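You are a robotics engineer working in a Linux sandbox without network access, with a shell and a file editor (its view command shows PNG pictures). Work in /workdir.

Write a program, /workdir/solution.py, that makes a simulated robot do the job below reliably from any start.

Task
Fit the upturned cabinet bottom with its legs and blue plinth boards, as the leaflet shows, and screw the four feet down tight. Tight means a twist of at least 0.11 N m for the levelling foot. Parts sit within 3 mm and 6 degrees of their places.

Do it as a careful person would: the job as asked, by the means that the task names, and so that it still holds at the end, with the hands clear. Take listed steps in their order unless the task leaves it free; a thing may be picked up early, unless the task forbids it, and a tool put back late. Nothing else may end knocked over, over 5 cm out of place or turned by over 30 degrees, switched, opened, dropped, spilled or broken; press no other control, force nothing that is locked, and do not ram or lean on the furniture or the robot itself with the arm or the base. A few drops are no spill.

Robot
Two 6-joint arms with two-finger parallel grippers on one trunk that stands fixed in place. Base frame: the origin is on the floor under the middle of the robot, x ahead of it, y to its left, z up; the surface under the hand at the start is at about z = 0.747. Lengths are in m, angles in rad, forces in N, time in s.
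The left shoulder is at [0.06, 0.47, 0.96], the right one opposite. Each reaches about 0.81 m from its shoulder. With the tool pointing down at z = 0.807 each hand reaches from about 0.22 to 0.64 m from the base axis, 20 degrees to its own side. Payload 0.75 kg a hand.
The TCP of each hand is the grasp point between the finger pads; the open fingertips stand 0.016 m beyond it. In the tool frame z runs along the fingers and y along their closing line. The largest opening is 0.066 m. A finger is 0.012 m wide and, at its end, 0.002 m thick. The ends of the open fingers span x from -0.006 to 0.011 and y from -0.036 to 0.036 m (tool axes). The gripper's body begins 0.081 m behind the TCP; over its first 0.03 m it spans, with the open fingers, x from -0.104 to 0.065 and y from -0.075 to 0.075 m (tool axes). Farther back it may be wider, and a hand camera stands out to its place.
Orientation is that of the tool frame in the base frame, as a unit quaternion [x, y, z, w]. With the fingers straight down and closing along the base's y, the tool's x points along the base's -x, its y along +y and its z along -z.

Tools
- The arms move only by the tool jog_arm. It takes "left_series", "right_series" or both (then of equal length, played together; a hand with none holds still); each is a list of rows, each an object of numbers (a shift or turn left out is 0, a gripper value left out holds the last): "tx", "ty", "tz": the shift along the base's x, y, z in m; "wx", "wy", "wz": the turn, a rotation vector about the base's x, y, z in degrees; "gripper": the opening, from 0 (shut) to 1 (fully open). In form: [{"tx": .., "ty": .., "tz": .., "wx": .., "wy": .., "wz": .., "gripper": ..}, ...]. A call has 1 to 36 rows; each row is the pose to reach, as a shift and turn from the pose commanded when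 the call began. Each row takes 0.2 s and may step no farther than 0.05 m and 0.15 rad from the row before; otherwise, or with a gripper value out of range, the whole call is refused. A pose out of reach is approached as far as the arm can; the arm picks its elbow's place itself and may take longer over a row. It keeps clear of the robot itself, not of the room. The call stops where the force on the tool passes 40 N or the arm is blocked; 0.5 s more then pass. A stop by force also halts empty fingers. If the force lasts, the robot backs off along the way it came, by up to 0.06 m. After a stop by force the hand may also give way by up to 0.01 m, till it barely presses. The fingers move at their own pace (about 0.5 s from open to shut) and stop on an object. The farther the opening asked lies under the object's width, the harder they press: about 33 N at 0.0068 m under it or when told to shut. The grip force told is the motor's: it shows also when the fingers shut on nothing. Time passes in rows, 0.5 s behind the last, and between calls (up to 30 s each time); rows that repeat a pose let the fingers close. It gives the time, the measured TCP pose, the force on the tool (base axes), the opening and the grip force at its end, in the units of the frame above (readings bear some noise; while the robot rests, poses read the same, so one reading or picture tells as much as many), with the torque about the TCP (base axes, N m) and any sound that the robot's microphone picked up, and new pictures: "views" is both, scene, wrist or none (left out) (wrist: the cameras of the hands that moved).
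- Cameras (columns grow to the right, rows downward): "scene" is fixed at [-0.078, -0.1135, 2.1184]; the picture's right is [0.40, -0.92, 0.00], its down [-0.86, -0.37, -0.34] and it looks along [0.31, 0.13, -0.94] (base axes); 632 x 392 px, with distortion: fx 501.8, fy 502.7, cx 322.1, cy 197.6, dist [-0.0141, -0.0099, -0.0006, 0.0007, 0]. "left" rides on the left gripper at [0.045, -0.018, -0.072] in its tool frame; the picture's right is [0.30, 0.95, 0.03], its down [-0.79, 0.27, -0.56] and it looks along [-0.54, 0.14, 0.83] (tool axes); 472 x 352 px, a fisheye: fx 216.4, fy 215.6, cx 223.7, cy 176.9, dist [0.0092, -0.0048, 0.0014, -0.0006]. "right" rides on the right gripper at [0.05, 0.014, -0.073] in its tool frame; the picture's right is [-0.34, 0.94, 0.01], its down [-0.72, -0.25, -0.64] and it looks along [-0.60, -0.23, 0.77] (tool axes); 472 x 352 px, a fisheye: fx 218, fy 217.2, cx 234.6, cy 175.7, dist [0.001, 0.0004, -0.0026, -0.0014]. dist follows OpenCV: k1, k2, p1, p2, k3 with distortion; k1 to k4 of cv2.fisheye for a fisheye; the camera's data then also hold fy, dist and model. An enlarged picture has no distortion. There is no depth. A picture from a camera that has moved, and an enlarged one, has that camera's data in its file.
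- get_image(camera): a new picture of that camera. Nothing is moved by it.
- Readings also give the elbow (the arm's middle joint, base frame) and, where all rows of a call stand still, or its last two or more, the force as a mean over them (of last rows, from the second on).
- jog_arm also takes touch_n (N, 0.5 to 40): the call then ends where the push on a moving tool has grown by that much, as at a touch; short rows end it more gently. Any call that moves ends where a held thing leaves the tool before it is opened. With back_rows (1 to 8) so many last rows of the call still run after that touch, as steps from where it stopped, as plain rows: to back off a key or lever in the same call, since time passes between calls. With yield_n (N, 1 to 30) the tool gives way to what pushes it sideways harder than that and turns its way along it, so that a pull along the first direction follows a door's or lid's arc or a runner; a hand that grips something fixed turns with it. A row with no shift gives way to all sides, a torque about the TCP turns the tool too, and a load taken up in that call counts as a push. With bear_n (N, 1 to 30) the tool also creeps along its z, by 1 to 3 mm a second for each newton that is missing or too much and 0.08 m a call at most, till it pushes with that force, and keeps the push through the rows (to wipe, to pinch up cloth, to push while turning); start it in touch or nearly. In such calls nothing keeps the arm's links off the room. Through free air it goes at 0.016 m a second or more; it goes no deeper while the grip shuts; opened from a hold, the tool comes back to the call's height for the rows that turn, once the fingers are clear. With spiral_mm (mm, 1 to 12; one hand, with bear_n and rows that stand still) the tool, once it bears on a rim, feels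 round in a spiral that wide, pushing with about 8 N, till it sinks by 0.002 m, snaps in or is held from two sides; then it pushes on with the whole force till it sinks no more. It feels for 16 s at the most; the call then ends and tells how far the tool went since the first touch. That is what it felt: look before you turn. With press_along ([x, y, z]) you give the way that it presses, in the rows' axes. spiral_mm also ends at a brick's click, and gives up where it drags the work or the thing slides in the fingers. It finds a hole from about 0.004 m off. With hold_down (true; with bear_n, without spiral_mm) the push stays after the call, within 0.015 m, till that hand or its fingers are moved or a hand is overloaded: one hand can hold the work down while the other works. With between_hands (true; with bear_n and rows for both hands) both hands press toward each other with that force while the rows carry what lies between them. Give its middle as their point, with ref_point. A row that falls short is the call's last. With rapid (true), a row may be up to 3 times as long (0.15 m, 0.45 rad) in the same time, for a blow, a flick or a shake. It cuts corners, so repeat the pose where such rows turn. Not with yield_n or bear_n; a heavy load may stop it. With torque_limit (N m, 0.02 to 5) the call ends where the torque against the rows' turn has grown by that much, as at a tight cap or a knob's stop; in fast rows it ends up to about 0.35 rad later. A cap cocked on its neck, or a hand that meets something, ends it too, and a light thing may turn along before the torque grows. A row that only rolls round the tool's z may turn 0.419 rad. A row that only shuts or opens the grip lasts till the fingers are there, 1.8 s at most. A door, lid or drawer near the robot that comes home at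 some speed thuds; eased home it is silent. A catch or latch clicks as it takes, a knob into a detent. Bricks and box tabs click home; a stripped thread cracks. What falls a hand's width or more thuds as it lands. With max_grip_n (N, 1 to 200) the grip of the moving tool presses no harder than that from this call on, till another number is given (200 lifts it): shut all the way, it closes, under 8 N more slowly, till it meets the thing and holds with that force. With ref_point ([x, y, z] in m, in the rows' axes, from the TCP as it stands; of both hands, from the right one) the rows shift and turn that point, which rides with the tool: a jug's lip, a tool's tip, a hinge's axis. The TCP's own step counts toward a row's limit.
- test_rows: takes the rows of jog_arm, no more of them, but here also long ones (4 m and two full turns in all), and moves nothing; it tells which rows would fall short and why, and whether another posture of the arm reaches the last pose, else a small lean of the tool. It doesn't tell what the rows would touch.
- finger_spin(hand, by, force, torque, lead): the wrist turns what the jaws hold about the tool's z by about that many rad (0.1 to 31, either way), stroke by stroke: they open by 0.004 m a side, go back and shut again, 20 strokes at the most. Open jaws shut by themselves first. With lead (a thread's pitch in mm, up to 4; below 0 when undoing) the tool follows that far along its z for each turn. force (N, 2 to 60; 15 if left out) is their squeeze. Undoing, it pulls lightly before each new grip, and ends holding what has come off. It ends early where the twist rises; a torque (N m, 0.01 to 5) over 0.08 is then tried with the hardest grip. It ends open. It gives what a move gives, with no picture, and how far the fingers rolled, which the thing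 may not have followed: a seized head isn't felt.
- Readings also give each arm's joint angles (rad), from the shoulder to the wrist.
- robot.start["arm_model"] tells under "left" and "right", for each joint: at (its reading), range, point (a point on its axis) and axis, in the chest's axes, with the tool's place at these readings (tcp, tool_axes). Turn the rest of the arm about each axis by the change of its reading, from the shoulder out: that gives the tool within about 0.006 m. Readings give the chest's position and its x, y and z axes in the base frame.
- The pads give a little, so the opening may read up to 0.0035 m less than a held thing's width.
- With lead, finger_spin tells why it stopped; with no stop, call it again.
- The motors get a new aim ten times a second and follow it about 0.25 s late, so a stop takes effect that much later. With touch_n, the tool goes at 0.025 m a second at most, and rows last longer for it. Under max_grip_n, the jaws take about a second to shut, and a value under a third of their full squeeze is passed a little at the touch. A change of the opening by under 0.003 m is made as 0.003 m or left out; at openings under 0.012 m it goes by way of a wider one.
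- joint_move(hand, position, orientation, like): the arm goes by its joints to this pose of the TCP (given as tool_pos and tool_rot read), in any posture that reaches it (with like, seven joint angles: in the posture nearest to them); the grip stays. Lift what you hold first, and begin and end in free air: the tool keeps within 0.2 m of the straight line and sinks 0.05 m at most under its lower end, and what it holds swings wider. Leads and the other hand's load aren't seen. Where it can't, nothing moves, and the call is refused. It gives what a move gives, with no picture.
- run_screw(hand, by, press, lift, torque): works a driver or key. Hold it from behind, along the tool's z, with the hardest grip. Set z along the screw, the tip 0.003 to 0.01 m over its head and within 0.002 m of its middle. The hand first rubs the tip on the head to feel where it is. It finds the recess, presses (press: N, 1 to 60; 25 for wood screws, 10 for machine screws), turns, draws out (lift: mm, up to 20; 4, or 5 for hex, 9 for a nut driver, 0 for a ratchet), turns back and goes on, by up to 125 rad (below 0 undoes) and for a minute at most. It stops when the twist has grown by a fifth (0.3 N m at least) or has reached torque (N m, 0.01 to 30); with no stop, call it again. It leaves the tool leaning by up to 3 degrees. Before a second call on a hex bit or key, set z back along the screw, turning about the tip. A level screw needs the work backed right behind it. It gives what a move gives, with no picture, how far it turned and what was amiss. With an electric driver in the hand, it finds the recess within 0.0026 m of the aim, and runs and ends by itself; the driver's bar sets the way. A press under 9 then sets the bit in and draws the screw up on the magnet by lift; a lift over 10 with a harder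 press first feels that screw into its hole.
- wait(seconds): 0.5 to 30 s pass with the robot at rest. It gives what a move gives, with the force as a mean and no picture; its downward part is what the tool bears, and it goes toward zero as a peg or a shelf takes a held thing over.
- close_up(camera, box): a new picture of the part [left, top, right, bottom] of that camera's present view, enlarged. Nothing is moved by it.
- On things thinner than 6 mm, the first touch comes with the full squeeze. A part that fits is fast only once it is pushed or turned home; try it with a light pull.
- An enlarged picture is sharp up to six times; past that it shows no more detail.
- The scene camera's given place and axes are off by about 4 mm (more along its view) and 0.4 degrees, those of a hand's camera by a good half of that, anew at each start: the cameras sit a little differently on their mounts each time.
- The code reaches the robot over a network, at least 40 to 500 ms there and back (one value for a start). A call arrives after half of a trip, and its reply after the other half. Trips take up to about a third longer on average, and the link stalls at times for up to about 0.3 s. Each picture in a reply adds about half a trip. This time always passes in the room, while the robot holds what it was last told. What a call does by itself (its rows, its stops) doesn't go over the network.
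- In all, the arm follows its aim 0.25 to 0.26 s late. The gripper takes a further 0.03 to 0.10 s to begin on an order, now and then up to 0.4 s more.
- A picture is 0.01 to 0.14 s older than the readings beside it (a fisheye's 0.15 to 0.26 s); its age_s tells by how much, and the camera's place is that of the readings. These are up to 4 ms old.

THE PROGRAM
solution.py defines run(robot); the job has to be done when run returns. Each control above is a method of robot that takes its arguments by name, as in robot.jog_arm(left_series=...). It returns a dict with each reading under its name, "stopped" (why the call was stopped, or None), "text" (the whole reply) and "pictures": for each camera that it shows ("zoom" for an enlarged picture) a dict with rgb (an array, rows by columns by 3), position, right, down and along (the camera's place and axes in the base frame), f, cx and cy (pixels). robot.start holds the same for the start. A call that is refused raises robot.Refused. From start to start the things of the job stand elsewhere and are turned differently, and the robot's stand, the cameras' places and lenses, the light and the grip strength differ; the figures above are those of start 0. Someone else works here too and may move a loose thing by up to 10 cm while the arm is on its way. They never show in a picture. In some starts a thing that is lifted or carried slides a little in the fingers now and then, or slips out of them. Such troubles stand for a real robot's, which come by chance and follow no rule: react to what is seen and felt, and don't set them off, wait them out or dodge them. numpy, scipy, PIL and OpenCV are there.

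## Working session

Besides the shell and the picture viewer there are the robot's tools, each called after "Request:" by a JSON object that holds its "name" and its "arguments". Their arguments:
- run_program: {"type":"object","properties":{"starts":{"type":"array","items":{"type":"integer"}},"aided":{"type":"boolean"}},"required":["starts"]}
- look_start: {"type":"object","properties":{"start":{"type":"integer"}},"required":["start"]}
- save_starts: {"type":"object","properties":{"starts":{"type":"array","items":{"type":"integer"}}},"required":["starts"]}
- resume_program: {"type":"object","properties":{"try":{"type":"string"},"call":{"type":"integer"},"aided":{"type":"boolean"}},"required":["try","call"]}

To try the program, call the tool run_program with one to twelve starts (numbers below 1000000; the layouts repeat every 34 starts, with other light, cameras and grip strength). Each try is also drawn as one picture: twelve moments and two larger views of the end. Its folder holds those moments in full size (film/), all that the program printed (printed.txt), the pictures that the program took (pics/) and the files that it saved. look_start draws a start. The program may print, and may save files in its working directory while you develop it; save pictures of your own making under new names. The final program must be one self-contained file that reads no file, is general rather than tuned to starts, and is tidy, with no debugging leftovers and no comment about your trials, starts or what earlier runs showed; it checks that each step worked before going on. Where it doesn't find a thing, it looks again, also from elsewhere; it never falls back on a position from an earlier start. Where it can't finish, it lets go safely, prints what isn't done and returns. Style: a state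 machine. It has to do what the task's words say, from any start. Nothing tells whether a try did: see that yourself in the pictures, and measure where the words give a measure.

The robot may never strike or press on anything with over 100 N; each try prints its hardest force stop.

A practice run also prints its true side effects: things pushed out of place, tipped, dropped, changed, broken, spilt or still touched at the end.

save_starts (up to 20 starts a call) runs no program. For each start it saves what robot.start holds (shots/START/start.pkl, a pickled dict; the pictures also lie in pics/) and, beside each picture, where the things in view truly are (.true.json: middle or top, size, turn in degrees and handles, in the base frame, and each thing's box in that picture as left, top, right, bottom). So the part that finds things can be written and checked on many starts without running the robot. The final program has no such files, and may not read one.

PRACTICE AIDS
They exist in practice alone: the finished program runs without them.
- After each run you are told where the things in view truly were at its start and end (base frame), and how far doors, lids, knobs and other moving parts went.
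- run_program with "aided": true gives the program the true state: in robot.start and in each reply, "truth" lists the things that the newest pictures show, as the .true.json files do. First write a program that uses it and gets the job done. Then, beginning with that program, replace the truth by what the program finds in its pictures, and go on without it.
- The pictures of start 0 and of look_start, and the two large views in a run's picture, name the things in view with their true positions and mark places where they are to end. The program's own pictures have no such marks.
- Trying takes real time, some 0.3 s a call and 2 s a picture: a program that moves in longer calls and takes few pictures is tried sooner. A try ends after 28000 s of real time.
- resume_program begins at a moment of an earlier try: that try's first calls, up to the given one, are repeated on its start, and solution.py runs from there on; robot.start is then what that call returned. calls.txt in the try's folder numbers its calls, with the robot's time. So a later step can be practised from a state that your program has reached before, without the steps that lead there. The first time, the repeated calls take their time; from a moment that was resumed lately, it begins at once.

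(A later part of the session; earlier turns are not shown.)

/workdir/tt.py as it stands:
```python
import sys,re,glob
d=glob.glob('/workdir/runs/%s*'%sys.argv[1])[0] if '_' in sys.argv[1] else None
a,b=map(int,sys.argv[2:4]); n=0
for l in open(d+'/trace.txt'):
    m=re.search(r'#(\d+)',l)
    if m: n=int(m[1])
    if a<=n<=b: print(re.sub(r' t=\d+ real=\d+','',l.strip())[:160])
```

```bash
cd /workdir; for s in 85 100 113 135 111 115 123 90; do echo == $s; grep -h "MEAS\|  TRUE" runs/044_start$s/trace.txt | awk '/MEAS/{m=$0; getline; print m; print $0}' | sed -E 's/\(([-0-9.]+),([-0-9.]+),[-0-9.]+\)/(\2)/g' | cut -c5-200; done
```

```text
== 85
MEAS flB(-1.6) nlB(0.1) lsB(-1.8)G1.1/0.1 rsB(0.2)G0.4/3.2 flF(-7.8) frF(0.1) nlF(0.7) nrF(0.0)
TRUE flB(-1.5) nlB(-0.0) lsB(-2.6) rsB(0.1) flF(-7.4)t6 frF(0.1) nlF(0.4) nrF(-0.2)
MEAS flB(-0.1) nlB(1.7) lsB(1.3)G1.4/-0.1 rsB(0.2)G0.1/3.6 flF(-0.5) frF(-0.1) nlF(6.2) nrF(0.1)
TRUE flB(0.2) nlB(1.3) lsB(1.1) rsB(0.4) flF(-0.2) frF(0.2) nlF(5.4)t5 nrF(-0.2)
MEAS flB(-1.1) nlB(0.5) lsB(-1.2)G1.5/0.2 rsB(0.4)G0.3/3.6 flF(-5.7) frF(0.1) nlF(0.6) nrF(0.4)
TRUE flB(-1.3) nlB(0.8) lsB(-1.8) rsB(0.3) flF(-5.4)t4 frF(0.3) nlF(0.2) nrF(-0.1)
MEAS flB(-0.1) nlB(1.6) lsB(1.1)G1.6/-0.0 rsB(0.4)G0.2/3.8 flF(-0.7) frF(-0.0) nlF(5.4) nrF(0.1)
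TRUE flB(0.2) nlB(1.3) lsB(1.2) rsB(0.4) flF(-1.2) frF(0.2) nlF(4.3)t4 nrF(-0.2)
MEAS flB(-1.0) nlB(0.5) lsB(-0.9)G1.9/0.2 rsB(0.6)G0.2/3.7 flF(-4.9) frF(0.1) nlF(0.6) nrF(0.3)
TRUE flB(-1.3) nlB(0.7) lsB(-0.8) rsB(0.3) flF(-4.3)t4 frF(0.4) nlF(0.2) nrF(-0.1)
MEAS flB(-0.0) nlB(1.6) lsB(1.0)G2.1/-0.0 rsB(0.3)G0.2/3.7 flF(-0.7) frF(-0.0) nlF(5.6) nrF(0.2)
TRUE flB(0.2) nlB(1.3) lsB(1.2) rsB(0.4) flF(-0.2) frF(0.3) nlF(4.3)t4 nrF(-0.2)
MEAS flB(-0.2) nlB(1.9) rsB(0.3)G0.2/3.7 flF(-1.0) frF(-0.0) nlF(6.5) nrF(0.2)
TRUE flB(0.2) nlB(1.3) rsB(0.4) flF(-1.2) frF(0.3) nlF(5.3)t5 nrF(-0.2)
MEAS flB(0.1) nlB(0.3) rsB(0.6)G0.2/2.9 flF(-0.2) frF(0.0) nlF(-0.0) nrF(0.3)
MEAS flB(0.1) nlB(0.3) rsB(0.6)G0.2/2.9 flF(-0.2) frF(0.0) nlF(-0.0) nrF(0.3)
== 100
MEAS flB(-0.3) nlB(-1.0) lsB(-2.1)G0.1/3.2 rsB(0.8)G0.6/2.6 flF(-0.4) frF(0.2) nlF(-1.9) nrF(-0.1)
TRUE flB(-0.1) nlB(-1.5) lsB(-2.5) rsB(0.1) flF(-0.2) frF(0.4) nlF(-1.9)t1 nrF(-0.3)
MEAS flB(-0.2) nlB(-0.3) lsB(-1.6)G0.2/1.8 rsB(0.7)G0.2/2.9 flF(-0.3) frF(0.2) nlF(-0.5) nrF(0.3)
MEAS flB(-0.2) nlB(-0.3) lsB(-1.6)G0.2/1.8 rsB(0.7)G0.2/2.9 flF(-0.3) frF(0.2) nlF(-0.5) nrF(0.3)
== 113
MEAS flB(-0.6) nlB(-0.9) lsB(-2.1)G0.1/3.4 rsB(-0.4)G0.1/1.6 flF(-0.5) frF(0.4) nlF(-2.8) nrF(-0.1)
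TRUE flB(-0.7) nlB(-1.4)t1 lsB(-1.7) rsB(-1.4) flF(-0.0) frF(-0.2) nlF(-1.8)t2 nrF(0.0)
MEAS flB(-0.7) nlB(-0.7) lsB(-1.7)G0.2/2.6 rsB(-0.4)G0.2/2.1 flF(-0.5) frF(0.3) nlF(-0.7) nrF(-0.1)
MEAS flB(-0.7) nlB(-0.7) lsB(-1.7)G0.2/2.6 rsB(-0.4)G0.2/2.1 flF(-0.5) frF(0.3) nlF(-0.7) nrF(-0.1)
== 135
MEAS flB(-0.5) nlB(-0.7) lsB(-2.1)G0.1/3.1 rsB(0.4)G0.5/2.3 flF(-0.6) frF(0.5) nlF(-2.1) nrF(0.2)
TRUE flB(-0.1) nlB(-1.0)t1 lsB(-1.8) rsB(-0.3) flF(-0.8) frF(0.3) nlF(-1.4)t1 nrF(-0.1)
MEAS flB(-0.5) nlB(-0.7) lsB(-2.0)G0.1/2.3 rsB(0.4)G0.4/2.6 flF(-0.6) frF(0.4) nlF(-0.8) nrF(0.1)
MEAS flB(-0.5) nlB(-0.7) lsB(-2.0)G0.1/2.3 rsB(0.4)G0.4/2.6 flF(-0.6) frF(0.4) nlF(-0.8) nrF(0.1)
== 111
MEAS flB(-0.3) nlB(-0.7) lsB(-1.0)G0.3/1.3 rsB(0.9)G0.4/3.1 flF(-2.6) frF(-0.0) nlF(-0.5) nrF(-0.1)
TRUE flB(-0.7)t1 nlB(-0.8) lsB(-0.8) rsB(1.5) flF(-2.2)t2 frF(0.3) nlF(0.2) nrF(-0.3)
MEAS flB(0.0) nlB(-0.7) lsB(-1.1)G0.3/2.5 rsB(0.8)G0.4/2.8 flF(-0.4) frF(0.0) nlF(-0.6) nrF(-0.1)
TRUE flB(0.3)t1 nlB(-0.8) lsB(-0.8) rsB(1.5) flF(-0.2) frF(0.3) nlF(0.2) nrF(-0.3)
== 115
MEAS flB(-1.3) nlB(-0.6) lsB(-0.9)G0.5/-0.2 rsB(0.5)G0.4/2.9 flF(-5.7) frF(0.4) nlF(-0.4) nrF(-0.2)
TRUE flB(-1.3) nlB(-1.2) lsB(-0.7) rsB(0.0) flF(-4.6)t4 frF(0.4) nlF(0.1) nrF(0.0)
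MEAS flB(-0.5) nlB(-0.7) lsB(-1.3)G0.5/2.6 rsB(0.3)G0.3/2.7 flF(-0.4) frF(0.5) nlF(-0.6) nrF(-0.2)
TRUE flB(-0.6) nlB(-0.9) lsB(-1.0) rsB(0.4) flF(0.1) frF(0.4) nlF(0.1) nrF(0.5)
== 123
MEAS flB(-1.1) nlB(-0.8) lsB(-0.8)G1.0/0.4 rsB(0.6)G0.5/2.9 flF(-5.4) frF(0.4) nlF(-0.9) nrF(-0.2)
TRUE flB(-1.3) nlB(-1.2) lsB(-0.7) rsB(0.2) flF(-4.3)t4 frF(0.3) nlF(-0.8)t1 nrF(-0.2)
MEAS flB(-0.4) nlB(-0.8) lsB(-1.1)G0.4/2.5 rsB(0.6)G0.6/2.3 flF(-0.3) frF(0.4) nlF(-0.9) nrF(-0.2)
TRUE flB(-0.6) nlB(-0.4)t1 lsB(-1.2) rsB(0.3) flF(0.2) frF(0.2) nlF(-0.2) nrF(-0.2)
== 90
MEAS flB(-1.1) nlB(-1.0) lsB(-2.8)G0.3/2.2 rsB(1.1)G0.3/2.3 flF(-5.3) frF(0.6) nlF(-4.5) nrF(0.2)
TRUE flB(-2.0) nlB(-1.2) lsB(-3.0) rsB(0.1) flF(-5.1)t4 frF(0.3) nlF(-4.5)t4 nrF(0.0)
MEAS flB(-0.4) nlB(-0.4) lsB(-1.3)G0.2/2.6 rsB(0.9)G0.1/2.2 flF(-0.3) frF(0.6) nlF(-0.5) nrF(0.2)
TRUE flB(-0.6) nlB(-0.7) lsB(-1.2) rsB(0.2) flF(-0.9) frF(0.1) nlF(-0.1) nrF(-0.0)
```

```bash
cd /workdir; python tt.py 044_start100 1107 1182 | grep -v "^see work\|^[A-Z]* #[0-9]*$" | cut -c1-130 | grep -v TRUE; echo; python tt.py 044_start113 655 760 | grep -v "^[A-Z]* #[0-9]*$" | cut -c1-130 | head -70
```

```text
MEAS flB(-0.1,-0.3,-0.0) nlB(0.2,-1.0,-0.0) lsB(-0.0,-2.1,-0.0)G0.1/3.2 rsB(-0.1,0.8,-0.0)G0.6/2.6 flF(0.1,-0.4,0.1) frF(0.4,0.2,0
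APPROACH #1107 near left foot left cost 0.0 final True lean 0/1 at [411.6 221.1 847.6]
see foot 0.73 173 [-0.5 0.0 1.9 0.1 0.3 0.5] #1111
see foot 0.72 178 [0.6 -0.1 0.2 -0.2 0.1 0.7] #1115
grip 0.0 -> 41.3 F [-2.6 1.6 2.3] [0.1 0.4 -0.2 0.0 0.2 -0.0]
press 3 to 0.0 [-0.2 -0.4 1.7 -0.2 0.1 0.0] F [-2.3 1.2 7.5] load 3.6 #1120
centred [-0.2 -0.4 1.7 -0.2 0.1 0.0] F [-2.3 1.2 7.5]
grip 50.8 -> 51.2 F [1.0 -0.4 -0.2]
see foot 0.67 356 [0.5 -0.0 0.7 -0.1 0.1 0.5] #1126
misfit [0.9 -0.3 2.5 -0.2 -0.3 -1.7] False
APPROACH #1126 near left foot left cost 0.0 final True lean 0/0 at [410.6 221.0 850.1]
see foot 0.72 180 [-0.4 -0.0 0.3 -0.0 -0.1 0.7] #1130
see foot 0.70 180 [0.1 0.1 -0.5 -0.1 -0.1 0.4] #1133
grip 0.0 -> 41.3 F [-2.6 0.9 2.8] [0.0 1.0 -0.7 0.1 0.1 -0.3]
press 3 to 0.0 [-0.5 -0.5 2.2 -0.1 0.3 0.2] F [-5.5 4.3 4.0] load 3.7 #1139
centred [-0.5 -0.5 2.2 -0.1 0.3 0.2] F [-5.5 4.3 4.0]
grip 50.8 -> 51.2 F [-0.5 -0.4 -0.5]
see foot 0.71 360 [-0.4 0.0 0.3 -0.0 -0.3 0.9] #1145
misfit [0.6 -1.0 2.6 -0.4 -0.4 -1.5] False
APPROACH #1145 near left foot left cost 0.0 final True lean 0/1 at [410.3 220.3 850.2]
see foot 0.76 179 [-0.8 0.2 -0.5 0.2 0.2 0.5] #1149
see foot 0.73 180 [0.2 0.2 -0.0 0.2 -0.0 0.4] #1152
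grip 0.0 -> 40.9 F [-0.1 0.4 1.9] [-0.1 0.2 0.8 -0.1 -0.1 0.2]
press 3 to 0.0 [-0.6 0.0 1.9 -0.2 0.1 0.2] F [-3.3 2.2 5.1] load 3.7 #1155
centred [-0.6 0.0 1.9 -0.2 0.1 0.2] F [-3.3 2.2 5.1]
grip 50.8 -> 50.8 F [-2.8 2.1 -1.4]
see foot 0.72 360 [0.3 -0.4 0.1 -0.2 0.2 -0.2] #1161
misfit [-0.1 -0.7 2.3 -0.2 -0.0 -1.1] False
APPROACH #1161 near left foot left cost 0.0 final True lean 0/0 at [409.6 220.6 849.9]
see foot 0.74 182 [-0.1 0.6 -0.3 -1.6 0.3 0.1] #1165
see foot 0.74 182 [-0.0 -0.0 0.0 -0.7 -0.2 0.1] #1168
grip 0.0 -> 40.3 F [-2.5 1.0 3.7] [-0.4 0.2 -1.4 0.3 0.1 -0.1]
press 3 to 0.0 [-1.9 0.2 1.9 -0.0 0.5 0.3] F [-6.0 2.0 4.3] load 3.6 #1174
centred [-1.9 0.2 1.9 -0.0 0.5 0.3] F [-6.0 2.0 4.3]
grip 50.8 -> 51.2 F [2.9 -2.0 0.0]
see foot 0.70 364 [0.4 1.6 -0.1 -1.0 0.4 -0.1] #1180
misfit [0.2 -0.2 1.9 -1.5 0.5 -0.9] True

press 4 to 0.0 [-0.4 1.1 46.4 0.1 0.1 0.2] F [-2.2 -3.0 1.0] load 5.1 #659
see short 0.82 184 [0.1 0.0 -0.1 -0.1 -0.3 -0.1] #662
see work 0.68 1598 [0.9 0.0 0.2 -0.1 -0.0 0.2] #662
grip 20.5 -> 20.5 F [5.0 5.9 -2.1]
see work 0.68 1799 [-0.6 0.3 -0.1 -0.1 0.0 0.1] #668
see short 0.54 188 [-1.2 -1.9 -1.1 0.9 -0.4 0.2] #668
see short 0.56 138 [-1.1 -1.5 -0.8 6.0 -1.5 0.0] #668
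misfit [-3.8 -1.9 44.3 0.5 -0.1 0.5] False
APPROACH #668 right short board right cost 1.6 final True lean 23/22 at [484.9 -37.3 842.8]
see work 0.67 999 [0.4 -0.1 0.5 -0.0 -0.0 0.0] #671
see short 0.47 101 [-0.1 -1.1 0.6 0.1 0.1 0.0] #672
see short 0.45 106 [-0.2 -0.9 0.3 0.4 0.6 0.1] #672
see work 0.68 1968 [-0.2 -0.0 0.3 -0.1 -0.0 0.0] #674
see short 0.65 188 [1.0 -2.8 -2.7 1.2 -0.2 -0.2] #674
see short 0.47 210 [0.0 -0.4 -0.2 1.3 1.4 0.1] #674
misfit [-2.9 -4.6 41.5 1.7 -0.4 0.3] False
APPROACH #674 right short board right cost 1.7 final True lean 23/22 at [485.9 -40.0 840.1]
see work 0.69 561 [0.6 0.4 0.1 -0.1 -0.0 0.2] #678
see short 0.54 83 [1.0 4.5 -0.7 -0.4 -0.3 0.2] #679
see short 0.58 82 [0.7 3.2 -0.3 -3.1 -3.5 0.2] #679
see work 0.66 1209 [-0.1 -0.1 0.3 -0.0 -0.0 0.2] #681
see short 0.49 288 [-0.4 -1.4 -0.5 0.3 -0.1 0.1] #681
see short 0.51 184 [1.2 1.6 4.1 -7.4 9.0 0.6] #681
misfit [-3.2 -6.1 41.0 2.0 -0.5 0.4] False
APPROACH #681 right short board right cost 3.6 final True lean 23/22 at [485.5 -41.5 839.5]
see short 0.59 93 [-1.5 4.2 -4.9 -0.3 0.5 0.1] #684
see short 0.60 93 [1.0 3.0 -3.5 -2.4 -3.5 0.1] #684
see short 0.63 94 [1.4 4.1 0.3 -0.4 -0.4 -0.1] #688
see short 0.66 94 [-0.3 2.9 0.1 -2.7 -1.7 -0.1] #688
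see short 0.44 94 [-1.5 4.9 -3.1 -0.3 -0.0 -0.0] #692
see short 0.51 98 [-1.7 3.2 -9.6 -0.9 4.9 -0.8] #692
see work 0.64 1288 [0.0 -0.3 0.2 0.0 -0.2 0.2] #694
see short 0.52 218 [-0.5 1.4 -9.3 -0.3 -0.3 -0.0] #694
see short 0.40 210 [-0.1 0.7 -0.6 -1.5 0.4 1.0] #694
misfit [-3.9 3.7 27.1 1.1 -0.7 0.4] False
APPROACH #694 right short board right cost 1.6 final True lean 23/22 at [484.9 -31.7 825.7]
see work 0.66 928 [0.3 -0.5 0.6 -0.2 -0.1 0.2] #698
see short 0.65 149 [0.0 -0.4 -2.6 -0.8 -0.3 0.1] #699
see short 0.57 63 [-1.9 -8.3 -3.8 0.7 -0.3 3.4] #702
see short 0.54 62 [-1.9 -6.3 -2.7 5.7 -1.9 4.7] #702
see work 0.67 1796 [0.1 0.3 0.2 -0.1 -0.0 0.1] #704
see short 0.78 188 [-0.7 -2.8 -15.1 1.1 -0.4 0.0] #704
misfit [-4.5 0.5 9.4 1.4 -1.3 0.5] False
APPROACH #704 right short board right cost 1.5 final True lean 24/22 at [484.2 -34.9 808.0]
see work 0.67 1006 [-0.0 -0.2 0.6 -0.0 -0.1 0.0] #707
see short 0.93 139 [4.1 -0.7 -4.6 -1.1 0.3 -0.1] #708
see short 0.92 139 [0.3 -0.1 -1.1 0.0 0.4 0.1] #712
grip 0.0 -> 10.6 F [-8.6 -10.9 -0.3] [-0.3 -0.9 -1.6 -0.4 0.3 -0.2]
centred [-1.4 -0.2 3.7 -0.6 0.0 0.3] F [-8.6 -10.9 -0.3]
press 4 to 0.0 [0.4 -1.0 3.6 -0.1 -0.0 0.0] F [-0.2 -0.6 7.1] load 5.1 #717
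see short 0.92 180 [-1.9 -0.1 -2.8 0.1 0.4 -0.2] #720
see work 0.65 1721 [0.6 -0.6 -0.3 0.1 -0.0 0.2] #720
grip 20.5 -> 20.5 F [2.8 2.7 0.4]
see work 0.65 1704 [0.3 0.7 0.7 -0.1 -0.0 0.0] #727
see short 0.82 204 [-0.3 -0.4 -0.7 0.2 -0.1 0.3] #727
misfit [-0.7 1.6 1.2 0.3 0.1 -0.2] True
APPROACH #727 far left foot left cost 1.7 final True lean 8/7 at [366.5 123.1 762.5]
see foot 0.76 186 [0.2 1.3 1.1 0.5 -0.4 1.0] #733
see foot 0.74 186 [0.0 -0.0 -0.1 0.2 -0.0 1.0] #736
grip 0.0 -> 39.4 F [-1.0 0.3 5.0] [1.2 0.5 0.1 0.1 0.0 0.2]
see foot 0.73 158 [-1.3 0.4 0.4 0.0 0.7 2.5] #744
see work 0.64 1355 [0.2 0.4 0.6 0.1 0.0 0.1] #744
START_THREAD #744
hover 31.6 [0.7 6.4 27.1 0.4 -0.1 -0.2] F [-10.8 5.9 -0.5] #745
see foot 0.78 157 [0.2 0.0 -0.1 -0.2 -0.2 1.9] #748
see work 0.68 1235 [1.1 -0.2 1.0 -0.0 -0.1 0.0] #748
opening [-0.2 0.1 0.0 0.0 0.0 0.0] pinch -0.0
hover 21.6 [0.6 -3.6 26.6 -0.7 0.3 0.2] F [-0.8 -0.1 1.7] #749
see foot 0.72 158 [-0.1 -0.0 -0.1 -0.3 0.4 1.9] #752
see work 0.61 1232 [-0.2 0.3 0.1 0.0 0.1 0.0] #752
```

```bash
cd /workdir; python tt.py 044_start113 764 790 | cut -c1-200 | head -40; echo; python tt.py 044_start135 895 960 | grep -v "^see\|^[A-Z]* #[0-9]*$" | cut -c1-170 | head -30
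```

```text
press 4 to 6.1 [0.5 0.1 7.4 0.1 -0.0 -0.0] F [-2.0 1.9 5.4] load 4.0 #765
CENTRE #765
centred [0.2 0.2 7.4 0.1 -0.0 -0.0] F [-2.0 1.9 5.4]
SCREW #765
wind 14 rows, turned before 0 left [0.0 -0.2 0.4 0.0 -0.7 0.2] F [-12.5 6.2 2.4] M [0.0, -0.12, 0.15] w39.4 h 6.9
RELEASE #766
grip 49.5 -> 49.3 F [4.1 -2.8 0.0]
CHOOSE #769
APPROACH #769 far left foot left cost 0.0 final True lean 7/7 at [544.5 139.8 841.6]
!! elbow 0.24
!! elbow 0.23
!! elbow 0.23
see work 0.71 736 [-3.2 2.4 -0.8 0.2 0.4 0.1] #773
see foot 0.75 184 [-1.0 0.5 -0.3 -1.6 0.3 2.1] #774
see foot 0.74 184 [4.0 -3.6 1.5 -0.4 -0.3 2.1] #778
VERIFY #778
see work 0.68 1343 [3.3 -2.3 1.3 -0.3 -0.3 -0.2] #780
see foot 0.70 368 [0.4 -1.1 0.2 -0.1 0.2 2.2] #780
TRUE flB(0.2,0.1,0.1) nlB(1.3,0.1,0.1) lsB(0.5,0.1,0.1) rsB(1.0,0.0,0.1) flF(-0.4,0.0,6.7)
misfit [-0.3 -0.8 6.5 -1.6 -0.4 -7.0] False
CHOOSE #780
APPROACH #780 far left foot left cost 0.0 final True lean 7/8 at [543.9 139.2 841.5]
see work 0.69 910 [0.6 -0.4 0.4 -0.1 -0.0 0.1] #783
see foot 0.75 184 [0.2 0.3 -0.1 0.1 1.0 2.5] #784
see foot 0.73 185 [-0.1 -0.2 0.2 0.6 0.2 2.4] #789
GRASP #789
grip 0.0 -> 39.2 F [-13.0 9.1 0.8] [0.0 0.8 -0.6 0.2 0.3 -0.3]

TRUE flB(-0.2,1.2,-0.6) nlB(0.4,0.4,-0.6) lsB(0.1,0.6,-0.6) rsB(-0.2,2.0,-0.6) flF(-0.2,-0.3,0.4) frF(-0.0,1.3,5.4) nlF(0.4,-0.7,5.4) nrF(-0.4,0.7,4.4)
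misfit [0.5 -0.3 1.7 0.1 0.1 5.0] True
APPROACH #895 far right foot left cost 0.0 final True lean 23/22 at [470.7 5.4 853.2]
APPROACH #907 far right foot right cost 0.0 final True lean 23/22 at [467.0 8.1 846.9]
grip 0.0 -> 38.4 F [4.0 4.5 0.4] [-0.4 0.1 0.5 0.2 -0.0 -0.1]
centred [0.1 1.2 6.3 -0.3 0.2 -0.1] F [4.0 4.5 0.4]
wind 13 rows, turned before 320 left [1.3 -1.5 -0.6 0.5 0.1 -0.0] F [-6.7 -12.3 1.1] M [0.09, 0.03, 0.12] w38.4 h 4.8
grip 49.1 -> 49.2 F [8.7 13.6 -0.4]
APPROACH #925 far right foot right cost 0.0 final True lean 23/22 at [468.9 7.0 845.6]
grip 0.0 -> 39.3 F [11.8 13.5 2.8] [0.8 0.7 0.9 0.4 -0.3 0.2]
centred [0.3 -0.8 5.2 0.0 0.2 0.2] F [11.8 13.5 2.8]
wind 13 rows, turned before 424 left [1.0 -2.4 -0.3 0.6 -0.1 0.3] F [-6.4 -11.6 3.5] M [-0.06, 0.11, 0.12] w39.3 h 4.0
grip 49.1 -> 49.2 F [3.5 5.4 0.3]
APPROACH #942 far right foot left cost 0.0 final True lean 15/15 at [468.3 5.4 844.7]
grip 0.0 -> 38.4 F [7.0 -9.5 1.1] [2.3 0.5 4.5 -0.5 -0.6 -0.1]
centred [1.0 -0.6 4.2 0.4 0.7 -0.1] F [7.0 -9.5 1.1]
wind 10 rows, turned before 527 left [1.0 -0.1 -0.3 0.1 0.1 0.1] F [-9.9 10.4 -0.9] M [-0.02, -0.17, 0.1] w38.4 h 3.2
grip 49.1 -> 49.5 F [8.6 -9.0 1.0]
APPROACH #959 far right foot right cost 0.0 final True lean 23/22 at [468.3 7.0 851.2]
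```

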